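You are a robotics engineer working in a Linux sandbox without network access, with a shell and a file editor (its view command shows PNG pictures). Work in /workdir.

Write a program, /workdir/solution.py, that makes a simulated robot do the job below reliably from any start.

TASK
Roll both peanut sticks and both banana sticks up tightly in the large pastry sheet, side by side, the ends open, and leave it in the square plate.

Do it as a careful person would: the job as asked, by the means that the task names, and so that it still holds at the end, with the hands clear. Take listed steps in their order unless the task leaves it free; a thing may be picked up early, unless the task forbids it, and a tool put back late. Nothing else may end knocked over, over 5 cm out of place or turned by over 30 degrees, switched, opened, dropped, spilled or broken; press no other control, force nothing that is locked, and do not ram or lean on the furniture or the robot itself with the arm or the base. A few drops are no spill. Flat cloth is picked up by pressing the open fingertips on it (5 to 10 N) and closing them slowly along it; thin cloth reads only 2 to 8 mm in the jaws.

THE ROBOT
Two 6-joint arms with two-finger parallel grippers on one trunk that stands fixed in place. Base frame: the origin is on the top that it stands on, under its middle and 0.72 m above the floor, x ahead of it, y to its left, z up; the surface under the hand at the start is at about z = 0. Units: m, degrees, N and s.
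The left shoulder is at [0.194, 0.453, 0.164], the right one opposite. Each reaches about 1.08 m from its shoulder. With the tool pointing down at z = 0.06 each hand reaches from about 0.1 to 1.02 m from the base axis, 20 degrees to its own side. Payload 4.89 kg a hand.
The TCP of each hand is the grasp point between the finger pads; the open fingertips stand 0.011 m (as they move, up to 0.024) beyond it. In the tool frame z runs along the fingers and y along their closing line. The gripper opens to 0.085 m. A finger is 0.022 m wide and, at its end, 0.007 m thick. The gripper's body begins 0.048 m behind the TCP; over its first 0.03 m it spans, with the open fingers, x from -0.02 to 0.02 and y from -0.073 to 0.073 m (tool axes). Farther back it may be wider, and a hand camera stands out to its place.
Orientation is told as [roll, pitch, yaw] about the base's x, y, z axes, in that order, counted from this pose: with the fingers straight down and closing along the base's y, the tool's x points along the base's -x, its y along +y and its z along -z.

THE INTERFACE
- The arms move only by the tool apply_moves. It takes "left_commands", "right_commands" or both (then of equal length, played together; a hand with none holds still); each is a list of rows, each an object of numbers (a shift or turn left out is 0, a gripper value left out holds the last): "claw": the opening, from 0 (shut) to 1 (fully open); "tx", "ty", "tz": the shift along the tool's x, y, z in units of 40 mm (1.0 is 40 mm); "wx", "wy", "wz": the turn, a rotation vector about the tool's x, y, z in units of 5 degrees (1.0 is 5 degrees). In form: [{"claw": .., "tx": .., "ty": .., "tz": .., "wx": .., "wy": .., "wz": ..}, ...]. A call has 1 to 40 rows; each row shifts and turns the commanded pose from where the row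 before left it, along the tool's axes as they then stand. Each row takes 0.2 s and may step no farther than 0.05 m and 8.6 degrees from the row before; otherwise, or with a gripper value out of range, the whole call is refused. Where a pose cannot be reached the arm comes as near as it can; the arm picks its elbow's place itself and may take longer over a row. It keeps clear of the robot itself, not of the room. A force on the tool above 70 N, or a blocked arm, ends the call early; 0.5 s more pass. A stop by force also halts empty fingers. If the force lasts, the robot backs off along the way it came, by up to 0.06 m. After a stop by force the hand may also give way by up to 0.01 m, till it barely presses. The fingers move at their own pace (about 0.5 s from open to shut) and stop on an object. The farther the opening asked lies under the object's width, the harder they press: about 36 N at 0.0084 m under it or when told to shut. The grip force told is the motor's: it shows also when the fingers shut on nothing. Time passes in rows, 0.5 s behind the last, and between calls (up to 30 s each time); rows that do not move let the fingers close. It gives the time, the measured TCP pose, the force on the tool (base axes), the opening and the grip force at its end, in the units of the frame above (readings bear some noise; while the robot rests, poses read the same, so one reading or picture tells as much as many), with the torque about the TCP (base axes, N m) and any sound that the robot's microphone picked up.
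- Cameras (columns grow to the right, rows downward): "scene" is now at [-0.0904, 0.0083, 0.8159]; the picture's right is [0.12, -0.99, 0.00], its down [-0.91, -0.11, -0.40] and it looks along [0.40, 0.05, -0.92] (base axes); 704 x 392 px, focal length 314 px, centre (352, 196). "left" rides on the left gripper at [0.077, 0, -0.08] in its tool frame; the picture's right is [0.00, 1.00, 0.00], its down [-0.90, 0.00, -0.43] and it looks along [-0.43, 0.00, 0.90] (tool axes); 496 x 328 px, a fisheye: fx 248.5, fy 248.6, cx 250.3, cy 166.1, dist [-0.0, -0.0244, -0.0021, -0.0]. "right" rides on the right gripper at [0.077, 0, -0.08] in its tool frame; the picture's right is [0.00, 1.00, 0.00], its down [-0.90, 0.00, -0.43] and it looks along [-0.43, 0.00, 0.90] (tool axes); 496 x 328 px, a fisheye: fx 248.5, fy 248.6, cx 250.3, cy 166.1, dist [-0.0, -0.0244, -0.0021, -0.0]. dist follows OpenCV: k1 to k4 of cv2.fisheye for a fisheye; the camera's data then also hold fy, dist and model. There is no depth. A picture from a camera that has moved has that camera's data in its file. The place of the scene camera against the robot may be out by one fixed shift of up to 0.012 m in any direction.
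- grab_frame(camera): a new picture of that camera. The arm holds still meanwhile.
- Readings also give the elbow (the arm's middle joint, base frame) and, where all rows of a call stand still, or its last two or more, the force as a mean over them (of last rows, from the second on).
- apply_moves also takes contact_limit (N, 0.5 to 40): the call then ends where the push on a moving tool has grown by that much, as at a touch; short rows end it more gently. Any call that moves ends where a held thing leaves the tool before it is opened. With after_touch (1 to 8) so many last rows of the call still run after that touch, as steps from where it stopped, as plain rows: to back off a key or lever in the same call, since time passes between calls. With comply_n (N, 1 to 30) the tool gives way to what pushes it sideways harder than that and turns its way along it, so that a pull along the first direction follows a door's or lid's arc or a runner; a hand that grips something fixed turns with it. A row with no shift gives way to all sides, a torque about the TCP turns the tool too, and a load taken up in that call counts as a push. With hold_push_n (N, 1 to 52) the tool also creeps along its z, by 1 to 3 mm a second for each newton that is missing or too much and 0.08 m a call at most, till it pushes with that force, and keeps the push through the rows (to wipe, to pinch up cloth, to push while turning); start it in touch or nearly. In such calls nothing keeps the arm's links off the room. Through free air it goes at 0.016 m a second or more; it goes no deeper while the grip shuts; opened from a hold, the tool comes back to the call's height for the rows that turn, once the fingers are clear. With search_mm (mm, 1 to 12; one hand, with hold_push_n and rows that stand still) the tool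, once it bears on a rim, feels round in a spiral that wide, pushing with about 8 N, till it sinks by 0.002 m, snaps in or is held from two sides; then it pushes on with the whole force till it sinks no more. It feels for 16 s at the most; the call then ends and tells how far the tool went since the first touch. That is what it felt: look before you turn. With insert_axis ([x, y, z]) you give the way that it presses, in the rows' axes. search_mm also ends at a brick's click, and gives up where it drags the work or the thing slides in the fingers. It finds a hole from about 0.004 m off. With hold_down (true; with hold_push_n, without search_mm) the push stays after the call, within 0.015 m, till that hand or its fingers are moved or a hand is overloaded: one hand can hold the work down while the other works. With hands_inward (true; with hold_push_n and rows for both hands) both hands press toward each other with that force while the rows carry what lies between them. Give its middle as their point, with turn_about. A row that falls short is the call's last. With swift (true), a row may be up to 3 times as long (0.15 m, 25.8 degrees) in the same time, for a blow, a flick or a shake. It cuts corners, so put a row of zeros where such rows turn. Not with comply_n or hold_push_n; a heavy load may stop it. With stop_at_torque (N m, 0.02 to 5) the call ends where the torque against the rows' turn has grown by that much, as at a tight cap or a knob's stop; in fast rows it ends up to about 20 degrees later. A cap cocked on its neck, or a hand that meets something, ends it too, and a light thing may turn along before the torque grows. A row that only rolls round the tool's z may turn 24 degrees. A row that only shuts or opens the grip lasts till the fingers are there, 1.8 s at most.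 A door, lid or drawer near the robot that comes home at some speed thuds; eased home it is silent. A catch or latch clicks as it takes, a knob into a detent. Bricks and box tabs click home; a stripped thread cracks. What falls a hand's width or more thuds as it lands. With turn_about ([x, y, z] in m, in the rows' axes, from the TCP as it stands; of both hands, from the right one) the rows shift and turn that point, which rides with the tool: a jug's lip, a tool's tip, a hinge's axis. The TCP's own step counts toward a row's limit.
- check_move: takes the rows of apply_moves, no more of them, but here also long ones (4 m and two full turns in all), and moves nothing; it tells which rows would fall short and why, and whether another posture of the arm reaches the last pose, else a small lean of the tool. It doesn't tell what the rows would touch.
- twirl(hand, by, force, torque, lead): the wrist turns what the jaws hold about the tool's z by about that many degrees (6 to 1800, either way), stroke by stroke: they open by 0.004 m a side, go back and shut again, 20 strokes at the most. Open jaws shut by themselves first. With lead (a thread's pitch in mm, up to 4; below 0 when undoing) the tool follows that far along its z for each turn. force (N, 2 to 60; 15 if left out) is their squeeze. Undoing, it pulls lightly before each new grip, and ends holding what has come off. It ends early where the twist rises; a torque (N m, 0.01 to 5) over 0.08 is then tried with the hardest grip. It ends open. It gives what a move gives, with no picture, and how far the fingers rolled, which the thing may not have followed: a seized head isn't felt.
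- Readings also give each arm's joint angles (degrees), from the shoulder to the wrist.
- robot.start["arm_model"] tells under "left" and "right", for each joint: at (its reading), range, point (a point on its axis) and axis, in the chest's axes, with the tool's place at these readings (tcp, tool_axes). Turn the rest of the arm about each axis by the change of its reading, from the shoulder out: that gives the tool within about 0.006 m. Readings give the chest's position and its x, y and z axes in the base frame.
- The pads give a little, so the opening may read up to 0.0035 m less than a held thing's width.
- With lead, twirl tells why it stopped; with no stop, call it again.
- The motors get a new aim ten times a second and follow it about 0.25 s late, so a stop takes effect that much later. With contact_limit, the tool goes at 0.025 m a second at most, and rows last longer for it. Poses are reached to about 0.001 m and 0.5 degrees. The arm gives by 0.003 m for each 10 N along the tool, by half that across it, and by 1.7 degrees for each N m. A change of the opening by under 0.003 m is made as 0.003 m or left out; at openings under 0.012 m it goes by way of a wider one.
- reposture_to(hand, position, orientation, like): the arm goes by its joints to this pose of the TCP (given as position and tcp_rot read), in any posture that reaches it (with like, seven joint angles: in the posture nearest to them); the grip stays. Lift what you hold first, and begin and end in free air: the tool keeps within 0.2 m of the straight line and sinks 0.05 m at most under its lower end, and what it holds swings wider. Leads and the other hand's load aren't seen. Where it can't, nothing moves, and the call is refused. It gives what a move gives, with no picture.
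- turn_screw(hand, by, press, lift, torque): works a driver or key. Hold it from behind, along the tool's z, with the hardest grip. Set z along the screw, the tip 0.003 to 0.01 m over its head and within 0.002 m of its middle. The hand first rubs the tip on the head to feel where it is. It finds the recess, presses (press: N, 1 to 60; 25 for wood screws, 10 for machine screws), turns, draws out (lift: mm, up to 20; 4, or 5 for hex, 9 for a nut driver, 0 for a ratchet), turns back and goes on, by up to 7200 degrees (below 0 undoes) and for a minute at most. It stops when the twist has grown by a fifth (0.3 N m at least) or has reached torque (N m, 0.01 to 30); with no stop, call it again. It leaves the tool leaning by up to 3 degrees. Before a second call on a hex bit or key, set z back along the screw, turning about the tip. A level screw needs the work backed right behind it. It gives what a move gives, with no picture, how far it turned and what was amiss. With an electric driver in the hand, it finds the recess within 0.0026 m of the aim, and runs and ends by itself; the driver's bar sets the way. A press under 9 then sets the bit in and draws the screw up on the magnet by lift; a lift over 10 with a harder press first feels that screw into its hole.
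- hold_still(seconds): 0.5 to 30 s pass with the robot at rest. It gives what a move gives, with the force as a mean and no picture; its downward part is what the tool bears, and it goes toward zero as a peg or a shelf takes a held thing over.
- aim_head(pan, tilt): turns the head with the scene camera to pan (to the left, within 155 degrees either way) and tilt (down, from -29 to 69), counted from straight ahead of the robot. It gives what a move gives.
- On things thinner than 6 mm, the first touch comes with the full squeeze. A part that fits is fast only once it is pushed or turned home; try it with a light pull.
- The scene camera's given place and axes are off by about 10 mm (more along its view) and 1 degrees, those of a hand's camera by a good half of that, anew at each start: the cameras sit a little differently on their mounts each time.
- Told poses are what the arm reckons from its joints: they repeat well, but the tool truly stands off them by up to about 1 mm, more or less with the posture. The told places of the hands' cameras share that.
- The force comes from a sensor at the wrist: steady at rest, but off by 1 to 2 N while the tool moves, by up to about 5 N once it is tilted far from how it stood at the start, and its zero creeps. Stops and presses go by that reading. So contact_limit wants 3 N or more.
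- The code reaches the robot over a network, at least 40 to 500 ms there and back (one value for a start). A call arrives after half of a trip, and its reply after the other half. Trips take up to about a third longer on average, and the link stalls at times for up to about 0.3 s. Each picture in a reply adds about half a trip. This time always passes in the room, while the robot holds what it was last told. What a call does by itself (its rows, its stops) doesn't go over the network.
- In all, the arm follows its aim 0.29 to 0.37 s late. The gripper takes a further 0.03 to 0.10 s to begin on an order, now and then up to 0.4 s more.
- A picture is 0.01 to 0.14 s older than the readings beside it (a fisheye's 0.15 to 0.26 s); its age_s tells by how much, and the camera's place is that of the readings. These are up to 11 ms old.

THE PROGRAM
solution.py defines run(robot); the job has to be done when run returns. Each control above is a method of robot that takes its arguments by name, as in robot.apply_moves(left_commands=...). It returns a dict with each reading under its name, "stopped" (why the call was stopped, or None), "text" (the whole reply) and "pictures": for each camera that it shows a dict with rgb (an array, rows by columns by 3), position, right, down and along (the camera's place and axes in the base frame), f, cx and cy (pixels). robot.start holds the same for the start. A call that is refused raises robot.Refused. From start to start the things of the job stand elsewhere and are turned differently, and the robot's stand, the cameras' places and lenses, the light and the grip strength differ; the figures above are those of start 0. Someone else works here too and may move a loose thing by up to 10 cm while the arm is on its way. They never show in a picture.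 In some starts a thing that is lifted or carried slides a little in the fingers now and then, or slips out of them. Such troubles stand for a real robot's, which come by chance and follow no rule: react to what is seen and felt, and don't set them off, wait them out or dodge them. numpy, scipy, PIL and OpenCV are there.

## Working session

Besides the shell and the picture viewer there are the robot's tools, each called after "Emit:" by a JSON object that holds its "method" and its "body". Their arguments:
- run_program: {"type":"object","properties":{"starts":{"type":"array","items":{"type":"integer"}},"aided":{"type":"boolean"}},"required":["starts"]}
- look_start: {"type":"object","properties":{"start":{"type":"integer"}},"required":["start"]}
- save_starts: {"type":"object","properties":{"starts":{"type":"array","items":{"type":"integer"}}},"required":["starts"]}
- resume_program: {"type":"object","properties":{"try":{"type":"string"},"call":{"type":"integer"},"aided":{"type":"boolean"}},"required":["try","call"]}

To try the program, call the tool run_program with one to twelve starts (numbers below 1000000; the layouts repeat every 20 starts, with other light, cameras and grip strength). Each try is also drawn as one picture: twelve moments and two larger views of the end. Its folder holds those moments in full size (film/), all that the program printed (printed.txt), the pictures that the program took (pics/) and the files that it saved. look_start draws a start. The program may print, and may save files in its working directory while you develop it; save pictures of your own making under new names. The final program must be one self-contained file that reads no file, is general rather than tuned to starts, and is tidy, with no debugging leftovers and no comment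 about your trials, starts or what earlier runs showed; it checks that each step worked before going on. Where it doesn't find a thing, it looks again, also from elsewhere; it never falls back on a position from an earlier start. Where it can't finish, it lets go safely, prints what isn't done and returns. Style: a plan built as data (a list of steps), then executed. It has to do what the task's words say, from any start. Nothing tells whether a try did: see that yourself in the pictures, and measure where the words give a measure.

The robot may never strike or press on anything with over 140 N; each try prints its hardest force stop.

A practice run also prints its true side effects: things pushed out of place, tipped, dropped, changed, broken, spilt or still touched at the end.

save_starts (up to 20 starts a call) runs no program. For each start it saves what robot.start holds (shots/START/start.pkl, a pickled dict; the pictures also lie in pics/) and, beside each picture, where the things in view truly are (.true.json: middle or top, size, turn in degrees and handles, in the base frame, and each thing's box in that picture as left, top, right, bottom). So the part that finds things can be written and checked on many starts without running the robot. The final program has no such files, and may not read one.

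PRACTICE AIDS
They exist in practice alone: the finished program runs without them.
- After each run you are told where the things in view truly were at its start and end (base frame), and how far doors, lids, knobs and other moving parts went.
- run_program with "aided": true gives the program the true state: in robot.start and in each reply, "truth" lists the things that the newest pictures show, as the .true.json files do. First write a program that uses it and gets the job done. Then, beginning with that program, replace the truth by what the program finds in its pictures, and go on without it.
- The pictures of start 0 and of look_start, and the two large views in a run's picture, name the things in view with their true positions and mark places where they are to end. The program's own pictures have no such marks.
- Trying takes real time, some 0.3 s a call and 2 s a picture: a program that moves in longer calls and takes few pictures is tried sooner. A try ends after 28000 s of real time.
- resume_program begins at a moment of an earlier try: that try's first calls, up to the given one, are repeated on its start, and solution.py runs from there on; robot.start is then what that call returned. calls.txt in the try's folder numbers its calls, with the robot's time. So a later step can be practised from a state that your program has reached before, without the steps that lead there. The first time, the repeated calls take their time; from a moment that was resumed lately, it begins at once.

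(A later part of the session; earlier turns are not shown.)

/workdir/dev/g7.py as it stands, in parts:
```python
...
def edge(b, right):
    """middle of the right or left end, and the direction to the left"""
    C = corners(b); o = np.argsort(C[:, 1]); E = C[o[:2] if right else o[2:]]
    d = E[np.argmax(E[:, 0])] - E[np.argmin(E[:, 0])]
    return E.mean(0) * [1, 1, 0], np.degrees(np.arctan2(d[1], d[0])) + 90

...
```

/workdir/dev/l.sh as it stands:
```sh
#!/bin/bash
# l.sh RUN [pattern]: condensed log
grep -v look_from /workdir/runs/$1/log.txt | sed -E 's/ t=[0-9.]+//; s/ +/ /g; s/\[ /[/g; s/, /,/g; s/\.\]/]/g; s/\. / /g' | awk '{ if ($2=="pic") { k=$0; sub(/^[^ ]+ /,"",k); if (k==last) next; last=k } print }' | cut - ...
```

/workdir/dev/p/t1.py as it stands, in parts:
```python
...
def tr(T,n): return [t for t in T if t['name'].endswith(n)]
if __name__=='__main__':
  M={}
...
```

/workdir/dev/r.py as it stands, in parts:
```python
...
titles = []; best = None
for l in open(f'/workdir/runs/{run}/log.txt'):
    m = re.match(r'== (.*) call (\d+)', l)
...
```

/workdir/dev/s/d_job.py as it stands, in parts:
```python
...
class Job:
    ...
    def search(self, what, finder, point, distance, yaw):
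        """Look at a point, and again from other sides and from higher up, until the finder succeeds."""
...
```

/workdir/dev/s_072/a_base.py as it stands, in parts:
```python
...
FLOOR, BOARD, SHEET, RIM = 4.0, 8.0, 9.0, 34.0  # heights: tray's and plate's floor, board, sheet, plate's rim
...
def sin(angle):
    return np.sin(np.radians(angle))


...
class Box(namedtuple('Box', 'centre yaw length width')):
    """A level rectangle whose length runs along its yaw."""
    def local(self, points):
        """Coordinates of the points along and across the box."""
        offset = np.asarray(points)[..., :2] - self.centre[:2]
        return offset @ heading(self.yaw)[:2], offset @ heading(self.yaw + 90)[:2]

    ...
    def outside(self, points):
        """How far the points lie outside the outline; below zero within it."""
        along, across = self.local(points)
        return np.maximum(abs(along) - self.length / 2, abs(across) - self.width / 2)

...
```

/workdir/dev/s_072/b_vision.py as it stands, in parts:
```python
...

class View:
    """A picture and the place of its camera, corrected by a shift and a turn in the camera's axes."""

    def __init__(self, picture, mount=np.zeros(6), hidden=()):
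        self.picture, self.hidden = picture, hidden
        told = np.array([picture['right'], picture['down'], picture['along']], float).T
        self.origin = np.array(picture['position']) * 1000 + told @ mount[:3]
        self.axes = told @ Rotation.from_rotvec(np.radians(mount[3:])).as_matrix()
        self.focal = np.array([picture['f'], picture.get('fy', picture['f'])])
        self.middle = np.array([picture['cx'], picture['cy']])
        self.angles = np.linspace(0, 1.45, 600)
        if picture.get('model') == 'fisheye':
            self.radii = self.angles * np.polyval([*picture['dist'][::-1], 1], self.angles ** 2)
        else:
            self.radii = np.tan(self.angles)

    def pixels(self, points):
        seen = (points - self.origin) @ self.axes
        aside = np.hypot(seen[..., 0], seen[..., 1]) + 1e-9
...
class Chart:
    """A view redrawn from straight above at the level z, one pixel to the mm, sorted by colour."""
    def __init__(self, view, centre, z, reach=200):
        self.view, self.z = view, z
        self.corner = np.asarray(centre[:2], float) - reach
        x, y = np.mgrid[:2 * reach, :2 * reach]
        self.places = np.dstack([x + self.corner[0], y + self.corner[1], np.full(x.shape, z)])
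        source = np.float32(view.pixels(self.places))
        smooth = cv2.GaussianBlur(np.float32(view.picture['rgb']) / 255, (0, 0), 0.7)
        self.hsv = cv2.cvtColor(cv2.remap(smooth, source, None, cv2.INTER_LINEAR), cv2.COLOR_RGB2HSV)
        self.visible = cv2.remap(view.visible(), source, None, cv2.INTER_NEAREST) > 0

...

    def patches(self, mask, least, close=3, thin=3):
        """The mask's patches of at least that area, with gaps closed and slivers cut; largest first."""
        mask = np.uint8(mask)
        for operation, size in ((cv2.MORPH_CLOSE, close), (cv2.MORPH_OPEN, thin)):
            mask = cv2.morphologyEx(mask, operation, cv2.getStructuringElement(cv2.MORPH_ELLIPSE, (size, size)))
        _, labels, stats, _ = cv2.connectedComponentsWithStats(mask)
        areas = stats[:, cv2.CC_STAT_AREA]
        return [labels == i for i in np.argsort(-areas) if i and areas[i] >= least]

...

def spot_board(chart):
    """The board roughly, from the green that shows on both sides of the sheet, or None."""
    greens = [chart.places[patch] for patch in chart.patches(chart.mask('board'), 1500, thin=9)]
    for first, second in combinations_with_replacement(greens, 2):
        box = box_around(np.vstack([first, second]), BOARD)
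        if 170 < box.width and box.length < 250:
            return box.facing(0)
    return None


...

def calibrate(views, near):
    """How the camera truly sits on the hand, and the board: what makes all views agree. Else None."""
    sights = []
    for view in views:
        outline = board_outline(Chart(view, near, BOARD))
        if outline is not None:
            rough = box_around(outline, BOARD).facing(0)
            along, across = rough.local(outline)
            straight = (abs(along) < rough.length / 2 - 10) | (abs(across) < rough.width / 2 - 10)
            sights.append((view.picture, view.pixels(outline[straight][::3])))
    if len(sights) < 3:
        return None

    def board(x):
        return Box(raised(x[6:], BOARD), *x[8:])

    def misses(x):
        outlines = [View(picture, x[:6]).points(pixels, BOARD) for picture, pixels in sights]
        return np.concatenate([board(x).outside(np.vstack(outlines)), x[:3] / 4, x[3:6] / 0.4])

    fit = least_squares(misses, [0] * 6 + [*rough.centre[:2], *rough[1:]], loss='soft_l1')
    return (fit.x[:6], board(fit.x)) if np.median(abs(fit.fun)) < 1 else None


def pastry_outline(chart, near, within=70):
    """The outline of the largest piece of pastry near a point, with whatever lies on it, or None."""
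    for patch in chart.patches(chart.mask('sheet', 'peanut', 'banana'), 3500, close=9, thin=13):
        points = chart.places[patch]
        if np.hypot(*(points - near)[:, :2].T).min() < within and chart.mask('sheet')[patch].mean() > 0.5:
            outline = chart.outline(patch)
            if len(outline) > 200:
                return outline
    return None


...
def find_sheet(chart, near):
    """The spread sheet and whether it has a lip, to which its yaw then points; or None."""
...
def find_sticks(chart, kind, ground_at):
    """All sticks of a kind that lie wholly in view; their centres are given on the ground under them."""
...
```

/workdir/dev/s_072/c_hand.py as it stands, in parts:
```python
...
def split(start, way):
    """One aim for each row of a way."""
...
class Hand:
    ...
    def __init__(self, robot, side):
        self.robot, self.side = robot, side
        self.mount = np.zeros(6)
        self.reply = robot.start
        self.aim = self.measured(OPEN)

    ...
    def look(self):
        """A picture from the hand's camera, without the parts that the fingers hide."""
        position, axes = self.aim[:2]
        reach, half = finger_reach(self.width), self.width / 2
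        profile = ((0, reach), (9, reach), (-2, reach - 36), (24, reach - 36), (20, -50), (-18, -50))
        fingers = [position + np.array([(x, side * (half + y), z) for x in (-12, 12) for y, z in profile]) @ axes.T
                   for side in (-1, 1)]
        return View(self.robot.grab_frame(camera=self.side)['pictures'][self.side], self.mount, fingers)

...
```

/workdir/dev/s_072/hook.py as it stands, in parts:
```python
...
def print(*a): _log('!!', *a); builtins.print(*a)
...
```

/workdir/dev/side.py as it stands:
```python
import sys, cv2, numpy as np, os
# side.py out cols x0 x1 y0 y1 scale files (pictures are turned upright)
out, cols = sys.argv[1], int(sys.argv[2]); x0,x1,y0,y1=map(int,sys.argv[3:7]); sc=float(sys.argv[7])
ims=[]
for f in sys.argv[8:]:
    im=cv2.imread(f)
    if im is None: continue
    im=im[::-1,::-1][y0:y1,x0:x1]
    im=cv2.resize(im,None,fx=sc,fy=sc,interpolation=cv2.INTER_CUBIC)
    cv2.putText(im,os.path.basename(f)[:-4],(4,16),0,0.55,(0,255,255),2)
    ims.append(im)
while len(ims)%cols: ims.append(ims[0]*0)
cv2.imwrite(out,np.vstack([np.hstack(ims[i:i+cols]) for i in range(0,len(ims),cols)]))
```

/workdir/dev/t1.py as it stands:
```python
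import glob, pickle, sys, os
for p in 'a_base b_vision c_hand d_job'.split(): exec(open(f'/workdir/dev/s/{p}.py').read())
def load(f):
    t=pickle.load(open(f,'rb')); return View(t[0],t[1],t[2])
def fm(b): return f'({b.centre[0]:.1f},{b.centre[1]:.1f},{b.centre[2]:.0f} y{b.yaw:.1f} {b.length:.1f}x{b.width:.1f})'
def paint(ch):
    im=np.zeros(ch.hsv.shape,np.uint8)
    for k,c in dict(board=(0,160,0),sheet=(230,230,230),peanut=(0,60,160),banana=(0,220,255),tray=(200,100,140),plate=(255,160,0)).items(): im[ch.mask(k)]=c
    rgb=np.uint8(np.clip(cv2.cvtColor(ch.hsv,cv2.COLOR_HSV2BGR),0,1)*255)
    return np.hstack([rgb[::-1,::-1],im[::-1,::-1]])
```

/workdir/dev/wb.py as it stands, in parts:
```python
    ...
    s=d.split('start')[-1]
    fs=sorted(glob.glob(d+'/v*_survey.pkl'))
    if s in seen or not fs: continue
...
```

View /tmp/m.png

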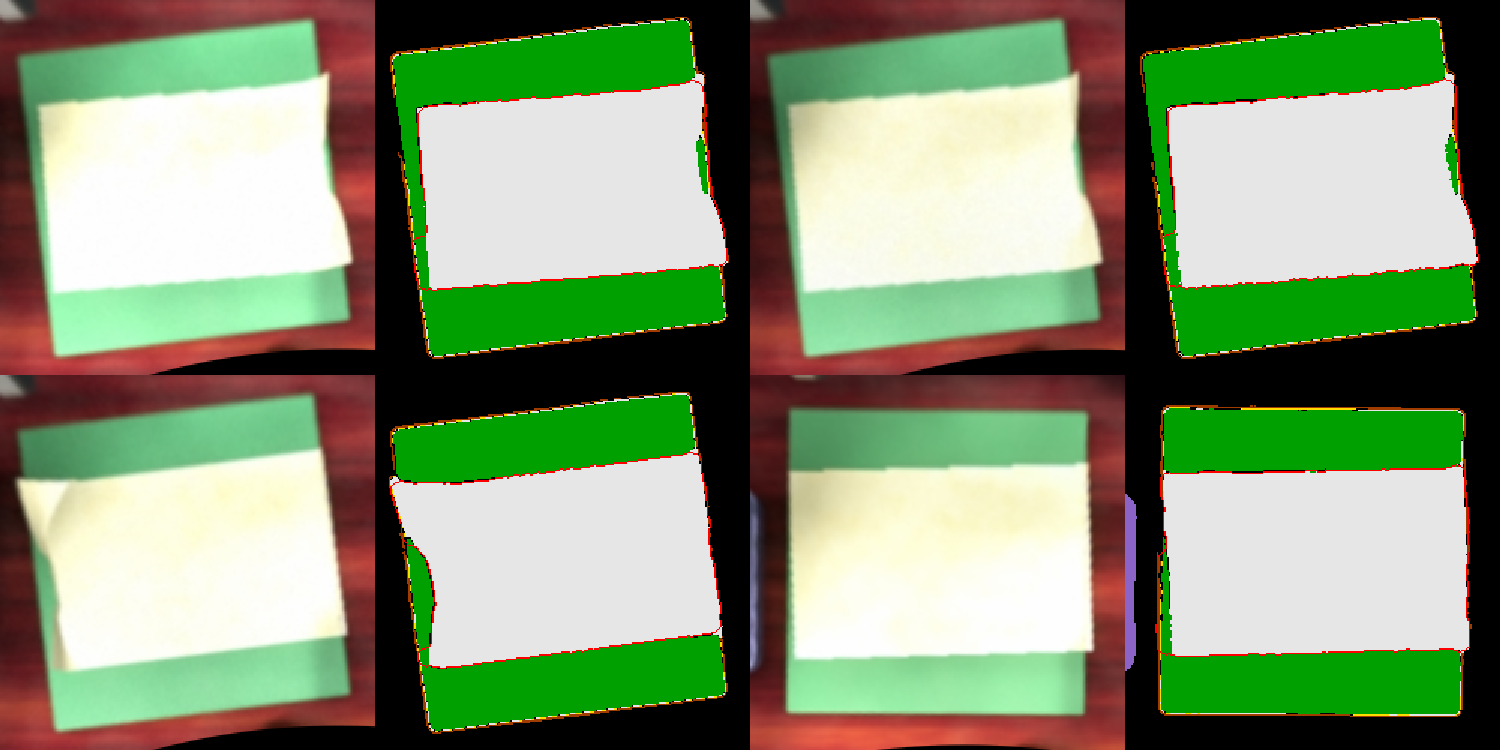

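```bash
cd /workdir; cat dev/r.py; cat dev/s/x5.py; python3 - <<'E'
import re
p='/workdir/dev/s/b_vision.py'; s=open(p).read()
s=s.replace('''    """A picture and the place of its camera, corrected by a shift and a turn in the camera's axes."""

    def __init__(self, picture, mount=np.zeros(6), hidden=()):
        self.picture, self.hidden = picture, hidden
''','''    """A picture and the place of its camera, corrected by a shift and a turn in the camera's axes.

    Its warmth, the factor by which it is redder than it should be and less blue, is taken out of its colours.
    """

    def __init__(self, picture, mount=np.zeros(6), warmth=1.0, hidden=()):
        self.picture, self.hidden = picture, hidden
        gains = warmth ** np.array([-1.0, 0.0, 1.0])
        self.colours = np.float32(np.minimum(picture['rgb'] / 255 * gains / gains.min(), 1))
''')
s=s.replace('''        smooth = cv2.GaussianBlur(np.float32(view.picture['rgb']) / 255, (0, 0), 0.7)
        self.hsv = cv2.cvtColor(cv2.remap(smooth, source, None, cv2.INTER_LINEAR), cv2.COLOR_RGB2HSV)
''','''        self.rgb = cv2.remap(cv2.GaussianBlur(view.colours, (0, 0), 0.7), source, None, cv2.INTER_LINEAR)
        self.hsv = cv2.cvtColor(self.rgb, cv2.COLOR_RGB2HSV)
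''')
s=s.replace('''    def patches(self, mask, least, close=3, thin=3):''','''    def pastry(self):
        """The mask of the sheet and its filling, without the pale fringe that runs along the board's edge."""
        mask = np.uint8(self.mask('sheet', 'peanut', 'banana'))
        return cv2.morphologyEx(mask, cv2.MORPH_OPEN, np.ones((3, 3))) > 0

    def patches(self, mask, least, close=3, thin=3):''')
s=s.replace("chart.patches(chart.mask('sheet', 'peanut', 'banana'), 3500,","chart.patches(chart.pastry(), 3500,")
s=s.replace('''def spot_board(chart):''','''def warmth_of(chart, board):
    """How much redder than usual the purest green round a roughly known board looks, or None if there is none."""
    red, green, blue = chart.rgb[(board.outside(chart.places) < 0) & chart.visible].T + 0.01
    impurity = (red + blue) / green
    pure = (impurity < min(np.percentile(impurity, 20), 1.7)) & (green > blue) if len(green) else []
    return np.sqrt(np.median(red[pure] / blue[pure]) / BOARD_RED_TO_BLUE) if np.sum(pure) > 1000 else None


def spot_board(chart):''')
s=s.replace('''def calibrate(views, near):''','''def calibrate(views, near):''')
s=s.replace('''}


class View''','''}
BOARD_RED_TO_BLUE = 0.79  # in the light for which these tests are made


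class View''')
open(p,'w').write(s)
p='/workdir/dev/s/c_hand.py'; s=open(p).read()
s=s.replace("        self.mount = np.zeros(6)\n","        self.mount, self.warmth = np.zeros(6), 1.0  # of its camera\n")
s=s.replace("        return View(self.robot.grab_frame(camera=self.side)['pictures'][self.side], self.mount, fingers)","        picture = self.robot.grab_frame(camera=self.side)['pictures'][self.side]\n        return View(picture, self.mount, self.warmth, fingers)")
open(p,'w').write(s)
E
sed -i 's/return View(t\[0\],t\[1\],t\[2\])/return View(t[0],t[1],w,t[2] if len(t)>3 else ())/; s/def load(f):/def load(f,w=1.0):/' dev/t1.py
cat > dev/reg.py <<'E'
exec(open('/workdir/dev/t1.py').read())
import re
from multiprocessing import Pool
def one(d):
    try: t=open(d+'/log.txt').read()
    except: return
    m=re.search(r'mount .*? B\(([-\d.]+),([-\d.]+),8 y([-\d.]+) ([\d.]+)x([\d.]+)\)',t)
    fs=sorted(glob.glob(d+'/v*_survey.pkl'))
    if not m or not fs: return
    x=list(map(float,m.groups())); b=Box(np.array([x[0],x[1],8]),*x[2:])
    ks=[warmth_of(Chart(load(fs[0]),b.centre,BOARD,200),b._replace(centre=b.centre+o)) for o in ([0,0,0],[20,20,0],[-20,-25,0])]
    k=ks[0]; o=[os.path.basename(d).replace('start',''),' '.join(f'{q:.2f}' for q in ks)]
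    for w in (1.0,k):
        r=[]
        for f in sorted(glob.glob(d+'/v*_lay_sheet.pkl')+glob.glob(d+'/v*_crimp_lip.pkl')):
            s=find_sheet(Chart(load(f,w),b.centre,BOARD,260),b.centre)
            r.append('-' if s is None else f"{s[0].length:.0f}"+('' if not s[1] else '^' if sin(s[0].yaw)>0 else 'v'))
        if w==k or '-v' in sys.argv: o.append(' '.join(r))
        r=[]
        for f in sorted(glob.glob(d+'/v*_lay_pair.pkl'))[:6]:
            ch=Chart(load(f,w),b.centre+[0,100,0],20,330)
            r.append('/'.join(str(len(find_sticks(ch,kind,lambda bar:None))) for kind in ('peanut','banana')))
        o.append('| '+' '.join(r)+' |')
    return ' '.join(o)
with Pool(8) as p:
    for r in p.imap(one,[a for a in sys.argv[1:] if a[0]!='-']):
        if r: print(r)
E
nproc; time python3 dev/reg.py runs/072_* runs/066_* runs/053_* runs/050_*
```

```text
# r.py RUN CALL [extra files]: build solution.py so that it resumes at the step that was running at that call
import sys, re, base64, subprocess, pickle
run, call = sys.argv[1], int(sys.argv[2])
titles = []; best = None
for l in open(f'/workdir/runs/{run}/log.txt'):
    m = re.match(r'== (.*) call (\d+)', l)
    if m and int(m[2]) <= call: best = (m[1], int(m[2]))
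blob = base64.b64encode(open(f'/workdir/runs/{run}/state{best[1]:03d}.pkl', 'rb').read()).decode()
open('/workdir/dev/s/_resume.py', 'w').write(f'''
import base64
_init = Job.__init__
def _init2(self, robot):
    _init(self, robot); robot.n = {call}
    for k, v in pickle.loads(base64.b64decode("{blob}")).items():
        if k == 'mount': self.hand.mount = v
        else: setattr(self, k, Box(*v) if isinstance(v, tuple) and len(v) == 4 else v)
Job.__init__ = _init2
PLAN = PLAN[[s.title for s in PLAN].index({best[0]!r}):]
''')
print(best)
subprocess.run(['/workdir/dev/b.sh', '_resume.py', *sys.argv[3:]])
def _probe(job):
    hand = job.hand; hand.aim = hand.measured(50)
    job.robot.aim_head(pan=0, tilt=66)
    start = hand.aim
    for k in range(1, 10):
        hand.move(Aim(raised(start.position, hand.aim.position[2]), turn(UP, -191.3 * k / 9) @ start.axes, 50, 2, 3.0), hold_push_n=6)
        hand.look()
_run = lambda robot: carry_out(Job(robot), Step('probe', _probe, (), 1))
2
072_700 1.03 1.03 1.03 | 2/2 2/2 2/2 0/2 | 205 202 203 205 196 184v 183v 189v 187^ 187^ 187^ 187^ 186^ | 2/2 2/2 2/2 0/2 |
072_701 1.08 1.09 1.10 | 2/2 2/1 2/2 0/0 0/0 0/0 | 200 204 196 197 197 197 190 191 188v 185^ 191^ 188^ | 2/2 2/1 2/2 0/2 0/2 0/2 |
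072_702 1.08 1.08 1.09 | 2/2 2/2 2/2 0/2 | 202 204 205 198 198 178v 179v 184^ 185^ 182^ 181^ 183^ | 2/2 2/2 2/2 0/2 |
072_703 1.04 1.04 1.05 | 2/2 2/2 2/2 0/2 | 200 203 197 189v 189v 189^ 189^ 189^ | 2/0 2/2 2/2 0/2 |
072_704 1.07 1.07 1.07 |  | 199 204 196^ - 197 - - 194 194 192v 193v 194v 193 |  |
072_705 0.97 0.98 0.98 | 2/2 2/2 2/2 0/2 | 200 201 197 196 196 189v 188v 188^ 187^ 187^ | 2/2 2/2 2/2 0/2 |
072_706 1.04 1.04 1.05 | 2/2 2/2 2/2 0/2 | 202 201 197 196 188v 188v 189^ 188^ 188^ 187^ | 2/2 2/2 2/2 0/2 |
072_707 1.05 1.06 1.08 | 2/2 2/2 2/2 0/2 | 205 201 196 197 196 197 188v 188v 189^ 189^ 188^ 188^ | 2/2 2/2 2/2 0/2 |
072_708 1.26 1.26 1.26 |  |  |  |
072_711 1.02 1.02 1.03 | 2/2 2/2 2/2 0/2 | 201 198 201 196 196 184v 183v 187^ 187^ 187^ 187^ 186^ | 2/2 2/2 2/2 0/2 |
072_712 1.03 1.03 1.04 | 2/2 2/2 2/2 0/2 | 199 204 198 198 193v 193v 193^ 193^ 191^ | 2/2 2/2 2/2 0/2 |
072_714 0.97 0.98 0.99 | 2/2 2/2 2/2 0/2 | 199 200 198 197 187v 188v 190^ 189^ 189^ 189^ | 2/2 2/2 2/2 0/2 |
066_500 1.02 1.02 1.03 | 2/2 2/2 2/2 0/2 | 207 197 198 187v 188v 184^ 185^ | 2/2 2/2 2/2 0/2 |
066_503 1.09 1.09 1.11 | 2/2 2/2 2/2 0/2 | - - 198 - 166^ - - - - | 2/2 2/2 2/2 0/2 |
066_511 1.02 1.02 1.02 | 2/2 2/2 2/2 0/2 | 200 198 186v 185v 187^ 186^ | 2/2 2/2 2/2 0/2 |
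066_514 1.01 1.01 1.02 | 2/2 2/2 2/2 0/2 | 201 199 189v 189v 190^ | 2/2 2/2 2/2 0/2 |
066_602 1.10 1.11 1.11 | 2/2 2/2 2/2 0/2 | 201 197 191v 190v 185^ 185^ | 2/2 2/2 2/2 0/2 |
066_606 1.03 1.03 1.05 | 2/2 2/2 2/2 0/2 | 201 196 190v 189v 179^ 181 | 2/2 2/2 2/2 0/2 |
066_612 1.03 1.03 1.05 | 2/1 2/2 2/2 0/2 | 201 196 181v 179v 177^ 177^ | 2/0 2/2 2/2 0/2 |
066_615 1.02 1.03 1.04 | 2/2 2/1 2/2 0/2 | 199 197 188v 188v 187^ 188^ | 2/2 2/1 3/2 0/2 |
066_616 1.05 1.05 1.06 | 2/2 2/2 2/2 0/2 | - - 195 - 186v 182^ 183^ | 2/2 2/2 2/2 0/2 |
066_617 0.99 0.99 1.00 | 2/2 2/2 2/2 0/2 | 200 196 188v 188v 187^ | 2/2 2/2 2/2 0/2 |
066_618 0.98 0.98 1.00 | 2/2 2/2 2/2 0/2 | 201^ 197 188v 188v 187^ 187^ | 2/2 2/2 2/2 0/2 |
066_619 0.97 0.98 1.00 | 2/1 2/2 2/2 0/2 | 199 197 188v 188v 187^ 187^ | 2/2 2/2 2/2 0/2 |
053_500 1.02 1.02 1.03 | 2/2 2/2 2/2 0/2 | 207 199 190v 190v 187^ 188^ | 2/2 2/2 2/2 0/2 |
053_501 1.03 1.03 1.03 | 2/2 2/2 2/2 0/2 | 201 198 190v 189v 189^ 189^ | 2/2 2/2 2/2 0/2 |
053_503 1.09 1.09 1.11 | 2/2 2/2 2/2 0/2 | - - - - - 193 192^ | 2/2 2/2 2/2 0/2 |
053_504 0.97 0.98 1.00 | 2/2 2/2 2/2 0/2 | 199 197 187v 187v 186^ 187^ | 2/2 2/2 2/2 0/2 |
053_505 0.98 0.99 1.00 | 2/2 2/1 2/2 0/2 | 201 197 189v 188v 188^ | 2/2 2/1 2/2 0/2 |
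053_507 1.02 1.03 1.03 | 2/2 2/2 2/2 0/2 | 203 197 188v 187v 187^ 186^ | 2/2 2/2 2/2 0/2 |
053_508 1.06 1.06 1.08 | 2/2 2/2 2/2 0/2 | 202 197 197 181v 181v 188^ 188^ | 2/2 2/2 2/2 0/2 |
053_509 1.01 1.01 1.02 | 2/2 2/2 2/2 0/2 | 204 197 189v 190v 189^ | 2/2 2/2 2/2 0/2 |
053_510 0.98 0.98 1.00 | 2/1 2/2 2/2 0/2 | 200 197 188v 188v 186^ 186^ 185^ | 2/1 2/2 2/2 0/2 |
053_511 1.02 1.02 1.02 | 2/2 2/2 2/2 0/2 | 201 197 189v 188v 190^ | 2/2 2/2 2/2 0/2 |
053_513 1.03 1.03 1.04 | 2/2 2/2 2/2 0/2 | 199 198 189v 190v 190^ | 2/2 2/2 2/2 0/2 |
053_514 1.01 1.01 1.02 | 2/2 2/2 2/2 0/2 | 199 198 198 189v 189v 192^ 194^ | 2/2 2/2 2/2 0/2 |
050_402 1.05 1.05 1.06 | 2/2 2/2 2/2 0/2 | 202 198 189v 190v 187^ 177^ 180^ | 2/2 2/2 2/2 0/2 |
050_408 0.99 0.99 1.00 | 2/2 2/2 2/2 0/2 | 200 197 187v 188v 189^ 189^ | 2/2 2/2 2/2 0/2 |
050_416 0.98 0.99 0.99 | 2/2 2/2 2/2 0/2 | 202 197 185v 184v 180^ 181^ | 2/2 2/2 2/2 0/2 |
050_417 1.05 1.05 1.06 | 2/2 2/2 2/2 0/2 | 200 197 189v 189v 189^ 190^ | 2/2 2/2 2/2 0/2 |
050_422 1.02 1.02 1.03 | 2/2 2/2 2/2 0/1 0/1 0/2 | 204 197 191v 190v 191^ 191^ | 2/2 2/2 2/2 0/1 0/0 0/2 |
050_435 1.04 1.04 1.06 | 2/1 2/2 2/2 0/2 | 203 197 188v 188v 188^ | 2/1 2/2 2/2 0/2 |
real	0m29.443s
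user	0m53.784s
sys	0m3.949s
```

```bash
cd /workdir; python3 - <<'E'
p='/workdir/dev/s/b_vision.py'; s=open(p).read()
s=s.replace('''    """A picture and the place of its camera, corrected by a shift and a turn in the camera's axes.

    Its warmth, the factor by which it is redder than it should be and less blue, is taken out of its colours.
    """
''','''    """A picture and the place of its camera, corrected by a shift and a turn in the camera's axes."""
''')
s=s.replace('''        self.picture, self.hidden = picture, hidden
        gains = warmth ** np.array([-1.0, 0.0, 1.0])
        self.colours = np.float32(np.minimum(picture['rgb'] / 255 * gains / gains.min(), 1))
''','''        self.picture, self.hidden = picture, hidden
        self.colours = balanced(picture['rgb'] / 255, warmth)
''')
s=s.replace('''

class View:''','''

def balanced(rgb, warmth):
    """The colours without a cast that has multiplied red by the warmth and divided blue by it."""
    gains = warmth ** np.array([-1.0, 0.0, 1.0])
    brightest, ceiling = rgb.max(2, keepdims=True), 1
    if warmth > 1:  # bright colours may be clipped, and more green or blue would tint them
        ceiling = np.where(brightest < 0.8, 1, np.where(rgb[..., :1] > 0.95 * brightest, brightest, rgb))
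    return np.float32(np.minimum(rgb * gains / gains.min(), ceiling))


class View:''',1)
open(p,'w').write(s)
E
python3 dev/reg.py runs/072_* runs/066_* runs/053_50[0-5] runs/053_start50[0-5] runs/050_* | cut -d' ' -f1,2,5- | cut -c1-150
cat > /tmp/a.py <<'E'
exec(open('/workdir/dev/t1.py').read())
ims=[]
for f,c,w in (('072_start708/v006',(300,60),1.26),('072_start701/v118',(268,48),1.08),('066_start503/v024',(230,58),1.09),('050_start422/v0*lay_pair',(230,158),1.02)):
    v=load(sorted(glob.glob(f'/workdir/runs/{f}*.pkl'))[0],w); ch=Chart(v,c,8,260 if w>1.2 else 130)
    ims.append(cv2.resize(paint(ch),(740,370),interpolation=cv2.INTER_NEAREST))
cv2.imwrite('/tmp/m.png',np.vstack([np.hstack(ims[:2]),np.hstack(ims[2:])]))
E
python3 /tmp/a.py
```

```text
072_700 1.03 | 2/2 2/2 2/2 0/2 | 205 202 203 204 197 185v 185v 189v 188^ 187^ 187^ 187^ 187^ | 2/2 2/2 2/2 0/2 |
072_701 1.08 | 2/2 2/1 2/2 0/0 0/0 0/0 | 199 204 198 198 198 199 191 192 189v 185^ 191^ 189^ | 2/2 2/1 2/2 0/2 0/2 0/2 |
072_702 1.08 | 2/2 2/2 2/2 0/2 | 201 206 205 197 198 178v 178v 184^ 185^ 182^ 182^ 183^ | 2/2 2/2 2/2 0/2 |
072_703 1.04 | 2/2 2/2 2/2 0/2 | 200 202 197 189v 189v 190^ 190^ 190^ | 2/0 2/2 2/2 0/2 |
072_704 1.07 |  | 199 204 199 198 199 196 195 196 196 193v 193v 194v 194 |  |
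072_705 0.97 | 2/2 2/2 2/2 0/2 | 200 201 197 196 196 189v 188v 188^ 187^ 187^ | 2/2 2/2 2/2 0/2 |
072_706 1.04 | 2/2 2/2 2/2 0/2 | 201 201 197 197 189v 188v 190^ 189^ 188^ 188^ | 2/2 2/2 2/2 0/2 |
072_707 1.05 | 2/2 2/2 2/2 0/2 | 206 201 197 198 197 197 189v 189v 189^ 189^ 189^ 188^ | 2/2 2/2 2/2 0/2 |
072_708 1.26 |  |  |  |
072_711 1.02 | 2/2 2/2 2/2 0/2 | 202 197 201 196 196 184v 184v 187^ 187^ 187^ 187^ 186^ | 2/2 2/2 2/2 0/2 |
072_712 1.03 | 2/2 2/2 2/2 0/2 | 198 204 199 198 193v 193v 194^ 193^ 192^ | 2/2 2/2 2/2 0/2 |
072_714 0.97 | 2/2 2/2 2/2 0/2 | 199 200 198 197 187v 188v 190^ 189^ 189^ 189^ | 2/2 2/2 2/2 0/2 |
066_500 1.02 | 2/2 2/2 2/2 0/2 | 207 198 198 187v 188v 184^ 185^ | 2/2 2/2 2/2 0/2 |
066_503 1.09 | 2/2 2/2 2/2 0/2 | 202 199 199 200 196v 189v 189v 188^ 187^ | 2/2 2/2 2/2 0/2 |
066_511 1.02 | 2/2 2/2 2/2 0/2 | 201 198 186v 185v 187^ 187^ | 2/2 2/2 2/2 0/2 |
066_514 1.01 | 2/2 2/2 2/2 0/2 | 201 199 189v 189v 190^ | 2/2 2/2 2/2 0/2 |
066_602 1.10 | 2/2 2/2 2/2 0/2 | 201 197 190v 190v 186^ 185^ | 2/2 2/2 2/2 0/2 |
066_606 1.03 | 2/2 2/2 2/2 0/2 | 201 196 190v 190v 179^ 181 | 2/2 2/2 2/2 0/2 |
066_612 1.03 | 2/1 2/2 2/2 0/2 | 201 198 182v 181v 177^ 178^ | 2/0 2/2 2/2 0/2 |
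066_615 1.02 | 2/2 2/1 2/2 0/2 | 199 197 188v 188v 187^ 188^ | 2/2 2/1 3/2 0/2 |
066_616 1.05 | 2/2 2/2 2/2 0/2 | 202 196 196 187v 187v 183^ 183^ | 2/2 2/2 2/2 0/2 |
066_617 0.99 | 2/2 2/2 2/2 0/2 | 200 196 188v 188v 187^ | 2/2 2/2 2/2 0/2 |
066_618 0.98 | 2/2 2/2 2/2 0/2 | 201^ 197 188v 188v 187^ 187^ | 2/2 2/2 2/2 0/2 |
066_619 0.97 | 2/1 2/2 2/2 0/2 | 199 197 188v 188v 187^ 187^ | 2/2 2/2 2/2 0/2 |
053_500 1.02 | 2/2 2/2 2/2 0/2 | 207 199 190v 191v 188^ 188^ | 2/2 2/2 2/2 0/2 |
053_501 1.03 | 2/2 2/2 2/2 0/2 | 201 199 190v 190v 189^ 189^ | 2/2 2/2 2/2 0/2 |
053_503 1.09 | 2/2 2/2 2/2 0/2 | 206 200 198 194v 194v 193^ 192^ | 2/2 2/2 2/2 0/2 |
053_504 0.97 | 2/2 2/2 2/2 0/2 | 199 197 187v 187v 186^ 187^ | 2/2 2/2 2/2 0/2 |
053_505 0.98 | 2/2 2/1 2/2 0/2 | 201 197 189v 188v 188^ | 2/2 2/1 2/2 0/2 |
050_402 1.05 | 2/2 2/2 2/2 0/2 | 200 198 189v 190v 187^ 178^ 180^ | 2/2 2/2 2/2 0/2 |
050_408 0.99 | 2/2 2/2 2/2 0/2 | 200 197 187v 188v 189^ 189^ | 2/2 2/2 2/2 0/2 |
050_416 0.98 | 2/2 2/2 2/2 0/2 | 202 197 185v 184v 180^ 181^ | 2/2 2/2 2/2 0/2 |
050_417 1.05 | 2/2 2/2 2/2 0/2 | 200 198 190v 189v 189^ 190^ | 2/2 2/2 2/2 0/2 |
050_422 1.02 | 2/2 2/2 2/2 0/1 0/1 0/2 | 203 198 190v 190v 191^ 191^ | 2/2 2/2 2/2 0/1 0/0 0/2 |
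050_435 1.04 | 2/1 2/2 2/2 0/2 | 203 198 188v 188v 188^ | 2/1 2/2 2/2 0/2 |
```

View /tmp/m.png

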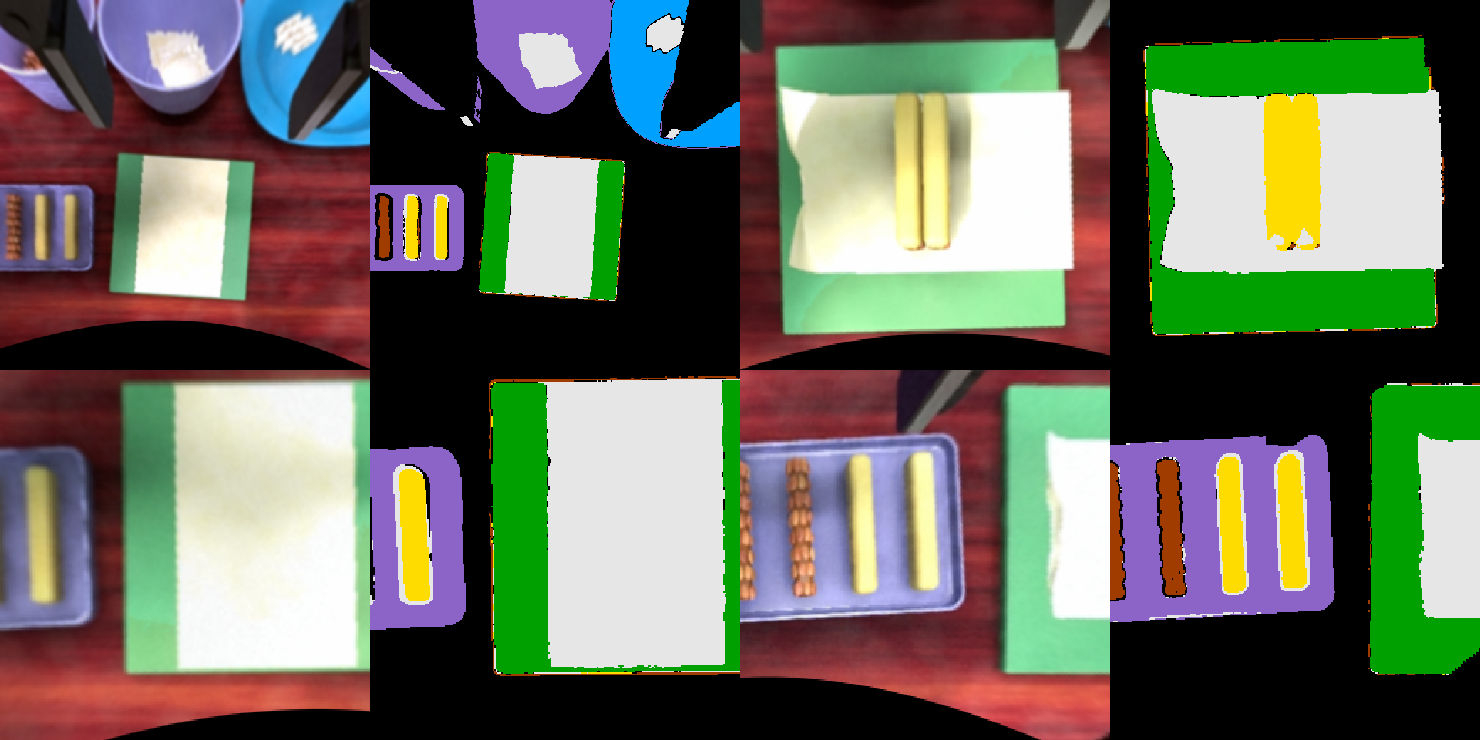

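```bash
cd /workdir; cat > dev/reg2.py <<'E'
exec(open('/workdir/dev/t1.py').read())
import re
from multiprocessing import Pool
def warm(d):
    t=open(d+'/log.txt').read()
    m=re.search(r'mount .*? B\(([-\d.]+),([-\d.]+),8 y([-\d.]+) ([\d.]+)x([\d.]+)\)',t)
    x=list(map(float,m.groups())); b=Box(np.array([x[0],x[1],8]),*x[2:])
    return warmth_of(Chart(load(sorted(glob.glob(d+'/v*_survey.pkl'))[0]),b.centre,BOARD,200),b),t
def one(d):
    try: k,t=warm(d)
    except: return
    m=re.findall(r'\[(\d+)\] pic.*\n\s+seen a banana stick \[B\(([-\d.]+),([-\d.]+),25 y([-\d.]+).*B\(([-\d.]+),([-\d.]+),25',t)
    if not m: return
    n,x1,y1,yaw,x2,y2=m[0]; pile=Box(np.array([(float(x1)+float(x2))/2,(float(y1)+float(y2))/2,37]),float(yaw),92,30)
    f=[f for f in sorted(glob.glob(d+'/v*_lay_pair.pkl')) if int(os.path.basename(f)[1:4])<=int(n)]
    f=f[3] if len(f)>3 else f[-1]
    ch=Chart(load(f,k),pile.centre,37,100); al,ac=pile.local(ch.places); h,s,v=cv2.split(ch.hsv)
    ban=(abs(al)<43)&(abs(ac)<13); sh=(abs(al)<38)&(abs(ac)>21)&(abs(ac)<55)
    q=lambda m,p: '%.2f'%np.percentile(s[m],p) if m.sum()>60 else '  - '
    st=find_sticks(ch,'banana',lambda bar:25)
    return f"{os.path.basename(d).replace('start',''):8} k{k:.2f} bright sheet {q(sh&(v>.97),98)} ban {q(ban&(v>.97),5)} | dim sheet {q(sh&(v<=.97),98)} ban {q(ban&(v<=.97),5)} | "+' '.join(f'{b.length:.0f}x{b.width:.0f}' for b in st)
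if __name__=='__main__':
  with Pool(2) as p:
    for r in p.imap(one,sys.argv[1:]):
        if r: print(r)
E
python3 dev/reg2.py runs/072_* runs/066_* runs/053_* runs/050_* runs/044_* runs/046_*
```

```text
072_700  k1.03 bright sheet 0.14 ban 0.31 | dim sheet 0.24 ban 0.42 | 92x16 91x16
072_701  k1.08 bright sheet 0.18 ban 0.20 | dim sheet 0.24 ban 0.44 | 92x16 86x17
072_702  k1.08 bright sheet 0.06 ban 0.18 | dim sheet 0.20 ban 0.26 | 90x16 82x15
072_703  k1.04 bright sheet   -  ban   -  | dim sheet 0.20 ban 0.32 | 91x16 88x17
072_705  k0.97 bright sheet 0.20 ban 0.26 | dim sheet 0.25 ban 0.42 | 89x17 92x16
072_706  k1.04 bright sheet 0.18 ban 0.38 | dim sheet 0.20 ban 0.43 | 91x16 91x16
072_707  k1.05 bright sheet   -  ban   -  | dim sheet 0.21 ban 0.41 | 93x16 92x16
072_711  k1.02 bright sheet 0.16 ban 0.30 | dim sheet 0.24 ban 0.43 | 93x16 92x16
072_712  k1.03 bright sheet 0.15 ban 0.35 | dim sheet 0.22 ban 0.43 | 93x16 94x16
072_714  k0.97 bright sheet 0.18 ban   -  | dim sheet 0.24 ban 0.46 | 93x16 92x16
066_500  k1.02 bright sheet 0.12 ban 0.30 | dim sheet 0.24 ban 0.41 | 92x16 92x16
066_503  k1.09 bright sheet 0.12 ban 0.35 | dim sheet 0.23 ban 0.43 | 94x16 93x16
066_511  k1.02 bright sheet 0.13 ban   -  | dim sheet 0.23 ban 0.43 | 93x16 92x17
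066_514  k1.01 bright sheet 0.20 ban   -  | dim sheet 0.23 ban 0.46 | 93x16 93x16
066_602  k1.10 bright sheet 0.03 ban 0.13 | dim sheet 0.22 ban 0.38 | 84x15 86x16
066_606  k1.03 bright sheet 0.07 ban   -  | dim sheet 0.21 ban 0.37 | 91x16 91x16
066_612  k1.03 bright sheet 0.04 ban   -  | dim sheet 0.20 ban 0.30 | 92x16 92x16
066_615  k1.02 bright sheet 0.16 ban   -  | dim sheet 0.21 ban 0.43 | 92x16 92x16
066_616  k1.05 bright sheet 0.15 ban 0.30 | dim sheet 0.23 ban 0.42 | 92x16 93x16
066_617  k0.99 bright sheet 0.19 ban 0.40 | dim sheet 0.23 ban 0.46 | 92x16 92x16
066_618  k0.98 bright sheet 0.19 ban 0.39 | dim sheet 0.21 ban 0.45 | 91x16 91x16
066_619  k0.97 bright sheet   -  ban   -  | dim sheet 0.22 ban 0.33 | 92x16 87x16
053_500  k1.02 bright sheet 0.13 ban 0.31 | dim sheet 0.24 ban 0.42 | 93x16 93x16
053_501  k1.03 bright sheet 0.18 ban 0.40 | dim sheet 0.24 ban 0.45 | 93x16 92x16
053_503  k1.09 bright sheet 0.11 ban 0.35 | dim sheet 0.22 ban 0.41 | 91x16 90x16
053_504  k0.97 bright sheet 0.19 ban 0.33 | dim sheet 0.25 ban 0.45 | 93x16 92x16
053_505  k0.98 bright sheet 0.18 ban 0.29 | dim sheet 0.24 ban 0.44 | 93x16 91x16
053_507  k1.02 bright sheet 0.12 ban 0.34 | dim sheet 0.23 ban 0.42 | 92x16 91x16
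053_508  k1.06 bright sheet 0.17 ban 0.19 | dim sheet 0.23 ban 0.44 | 92x17 87x17
053_509  k1.01 bright sheet 0.12 ban   -  | dim sheet 0.23 ban 0.40 | 92x16 91x16
053_510  k0.98 bright sheet 0.19 ban 0.38 | dim sheet 0.24 ban 0.45 | 91x16 92x16
053_511  k1.02 bright sheet   -  ban   -  | dim sheet 0.23 ban 0.42 | 93x16 92x17
053_513  k1.03 bright sheet 0.18 ban   -  | dim sheet 0.24 ban 0.46 | 91x16 91x16
053_514  k1.01 bright sheet   -  ban   -  | dim sheet 0.23 ban 0.47 | 92x17 93x16
050_402  k1.05 bright sheet 0.11 ban 0.26 | dim sheet 0.24 ban 0.44 | 92x16 92x16
050_408  k0.99 bright sheet 0.13 ban   -  | dim sheet 0.25 ban 0.44 | 93x16 92x16
050_416  k0.98 bright sheet 0.14 ban 0.25 | dim sheet 0.21 ban 0.41 | 89x16 86x16
050_417  k1.05 bright sheet 0.18 ban 0.31 | dim sheet 0.21 ban 0.44 | 92x16 91x16
050_422  k1.02 bright sheet 0.07 ban 0.05 | dim sheet 0.22 ban 0.26 | 
050_435  k1.04 bright sheet   -  ban   -  | dim sheet 0.21 ban 0.42 | 92x16 93x16
044_111  k1.05 bright sheet 0.11 ban 0.24 | dim sheet 0.25 ban 0.40 | 93x16 93x16
044_128  k1.03 bright sheet 0.12 ban 0.32 | dim sheet 0.22 ban 0.42 | 92x16 92x16
044_200  k1.00 bright sheet 0.18 ban 0.29 | dim sheet 0.25 ban 0.44 | 93x16 93x16
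044_204  k1.00 bright sheet 0.17 ban 0.34 | dim sheet 0.23 ban 0.44 | 92x16 92x16
044_207  k1.03 bright sheet 0.17 ban 0.35 | dim sheet 0.24 ban 0.45 | 93x16 93x17
044_213  k0.94 bright sheet 0.20 ban 0.42 | dim sheet 0.24 ban 0.46 | 93x16 92x16
044_214  k0.95 bright sheet 0.22 ban 0.40 | dim sheet 0.24 ban 0.47 | 93x16 93x16
044_215  k1.00 bright sheet 0.12 ban   -  | dim sheet 0.21 ban 0.44 | 92x16 91x16
046_15   k0.99 bright sheet   -  ban   -  | dim sheet 0.22 ban 0.43 | 92x16 93x16
046_301  k1.02 bright sheet   -  ban   -  | dim sheet 0.22 ban 0.26 | 85x16
046_305  k0.98 bright sheet 0.15 ban 0.36 | dim sheet 0.25 ban 0.43 | 92x16 92x16
046_306  k1.10 bright sheet   -  ban   -  | dim sheet 0.19 ban 0.32 | 89x16 84x16
046_309  k1.08 bright sheet 0.10 ban   -  | dim sheet 0.22 ban 0.42 | 91x16 90x16
046_310  k0.99 bright sheet   -  ban   -  | dim sheet 0.22 ban 0.38 | 93x16 92x16
046_312  k0.98 bright sheet 0.13 ban   -  | dim sheet 0.23 ban 0.37 | 92x16 92x16
046_4    k1.00 bright sheet 0.20 ban 0.31 | dim sheet 0.25 ban 0.45 | 92x16 92x16
```

```bash
cd /workdir; dev/l.sh 072_start712 130 | sed -n '/== wind the inner/,/== close the/p' | grep -v "^\[.*pic$" | grep -v "check<\|let_go"; f=$(ls runs/072_start712/v*{crimp_lip,inner_flap,outer_flap}.png | sort); echo $f | sed 's/runs.072_start712.//g'; python3 dev/side.py /tmp/m.png 4 90 410 60 290 1.15 $f
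```

```text
== wind the inner flap round the sticks call 105
 seen the sheet's end 87.10
[109] pinch_lip l11 p=[270 73.6 35.2] r=[0.1,0.0,0.9] F=[0.6,0.0,0.6] w=0.0 g=30.8 
!! Could not wind the inner flap round the sticks: the jaws did not get the sheet.
 seen the pastry [91.75 77.77 True False]
 seen the sheet's end 84.20
[117] pinch_lip l11 p=[269.7 74.1 33.8] r=[0.2,0.0,0.9] F=[1.0,0.1,0.4] w=0.5 g=38.0 
[119] wind l15 p=[270.3 -30.9 76.8] r=[41.3,-0.4,0.9] F=[0.3,1.0,0.1] w=0.0 g=30.9 stopped in row 13 (left hand): the held thing l
[120] wind l3 p=[270.7 -41.1 57.7] r=[59.9,-0.2,0.7] F=[-0.7,1.1,-1.2] w=0.0 g=30.6 
[121] wind l12 p=[270.4 -29.9 99.9] r=[-0.1,-0.1,0.9] F=[0.1,0.0,0.5] w=14.0 g=0.0 
 seen the pastry [91.95 32.63 True False]
!! Could not wind the inner flap round the sticks: the inner flap does not lie over the sticks.
 seen the pastry [91.94 32.63 True False]
 seen the sheet's end 35.99
[132] clasp_roll l4 p=[270 4.2 65.6] r=[0.1,0.0,0.9] F=[0.5,-0.7,0.5] w=65.1 g=0.0 
[133] descend l8 p=[270.4 4 30 ] r=[0.1,-0.1,0.9] F=[0.1,0.6,0.9] w=65.1 g=0.1 
[134] clasp_roll l7 p=[270.3 -3.7 34.8] r=[0.1,-0.1,0.9] F=[0.2,-0.1,0.8] w=38.0 g=0.0 
[135] release_roll l6 p=[270.1 -2.2 79 ] r=[0.0,-0.1,0.9] F=[-0.1,-0.3,-0.2] w=60.7 g=0.1 
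 seen the pastry [91.78 27.95 True False]
== wind the outer flap round them call 138
 seen the sheet's end 104.91
[142] scoop l6 p=[273 -112.2 34.8] r=[19.9,0.0,1.0] F=[-0.2,0.9,0.9] w=22.3 g=0.1 
[143] scoop l14 p=[271.2 -111 36.1] r=[35.0,0.1,1.0] F=[-0.5,0.3,0.3] w=0.0 g=30.6 
!! Could not wind the outer flap round them: the jaws did not get the sheet.
 seen the pastry [91.88 27.81 True False]
 seen the sheet's end 104.91
[151] scoop l6 p=[271.4 -112.5 34.7] r=[19.8,0.2,0.8] F=[0.7,-0.1,0.2] w=21.6 g=0.1 
[152] scoop l14 p=[271.7 -111.5 36.7] r=[34.9,0.4,0.9] F=[0.3,1.1,0.4] w=0.0 g=30.4 
!! Could not wind the outer flap round them: the jaws did not get the sheet.
 seen the pastry [91.28 28.17 True False]
 seen the sheet's end 99.92
[160] press_pile l3 p=[269.7 -3.9 72.5] r=[0.0,-0.2,0.8] F=[0.1,-0.6,0.5] w=45.3 g=0.1 
[161] descend l8 p=[270.8 -4.9 33.2] r=[0.1,-0.2,0.8] F=[0.3,-0.1,0.9] w=45.3 g=0.0 
[162] press_pile l2 p=[271.2 -5.2 34 ] r=[-0.1,0.3,1.2] F=[0.1,0.0,1.0] w=36.3 g=0.8 
[163] press_pile l3 p=[270 -3.7 35.1] r=[0.0,-0.2,0.8] F=[0.6,0.1,-0.4] w=33.6 g=7.5 
[164] press_pile l9 p=[270 -10.2 82.9] r=[0.0,-0.2,0.9] F=[0.1,-0.3,0.3] w=39.6 g=0.1 
 seen the sheet's end 93.12
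[168] pluck l6 p=[271.8 -90 31.5] r=[4.2,0.2,0.9] F=[-0.1,-0.4,1.2] w=40.0 g=0.0 
[169] pluck l4 p=[271.9 -78.7 30.9] r=[3.9,0.1,0.9] F=[0.5,-2.7,3.7] w=40.5 g=1.4 
[170] pluck l8 p=[271.2 -83.1 33.1] r=[0.3,-0.2,1.2] F=[0.1,0.6,2.8] w=1.6 g=37.8 
[172] wind l15 p=[268.8 19.6 60.7] r=[-59.7,0.0,1.3] F=[-0.9,-1.4,-1.9] w=1.6 g=37.7 
[173] wind l12 p=[269.7 8 98.1] r=[0.0,-0.2,1.2] F=[0.7,-0.3,-0.1] w=14.0 g=0.1 
 seen the pastry [19.93 32.58 False False]
== close the roll on both sides call 176
v049_crimp_lip.png v108_wind_inner_flap.png v113_wind_inner_flap.png v116_wind_inner_flap.png v124_wind_inner_flap.png v128_wind_inner_flap.png v131_wind_inner_flap.png v138_wind_inner_flap.png v141_wind_outer_flap.png v147_wind_outer_flap.png v150_wind_outer_flap.png v156_wind_outer_flap.png v159_wind_outer_flap.png v167_wind_outer_flap.png v176_wind_outer_flap.png
```

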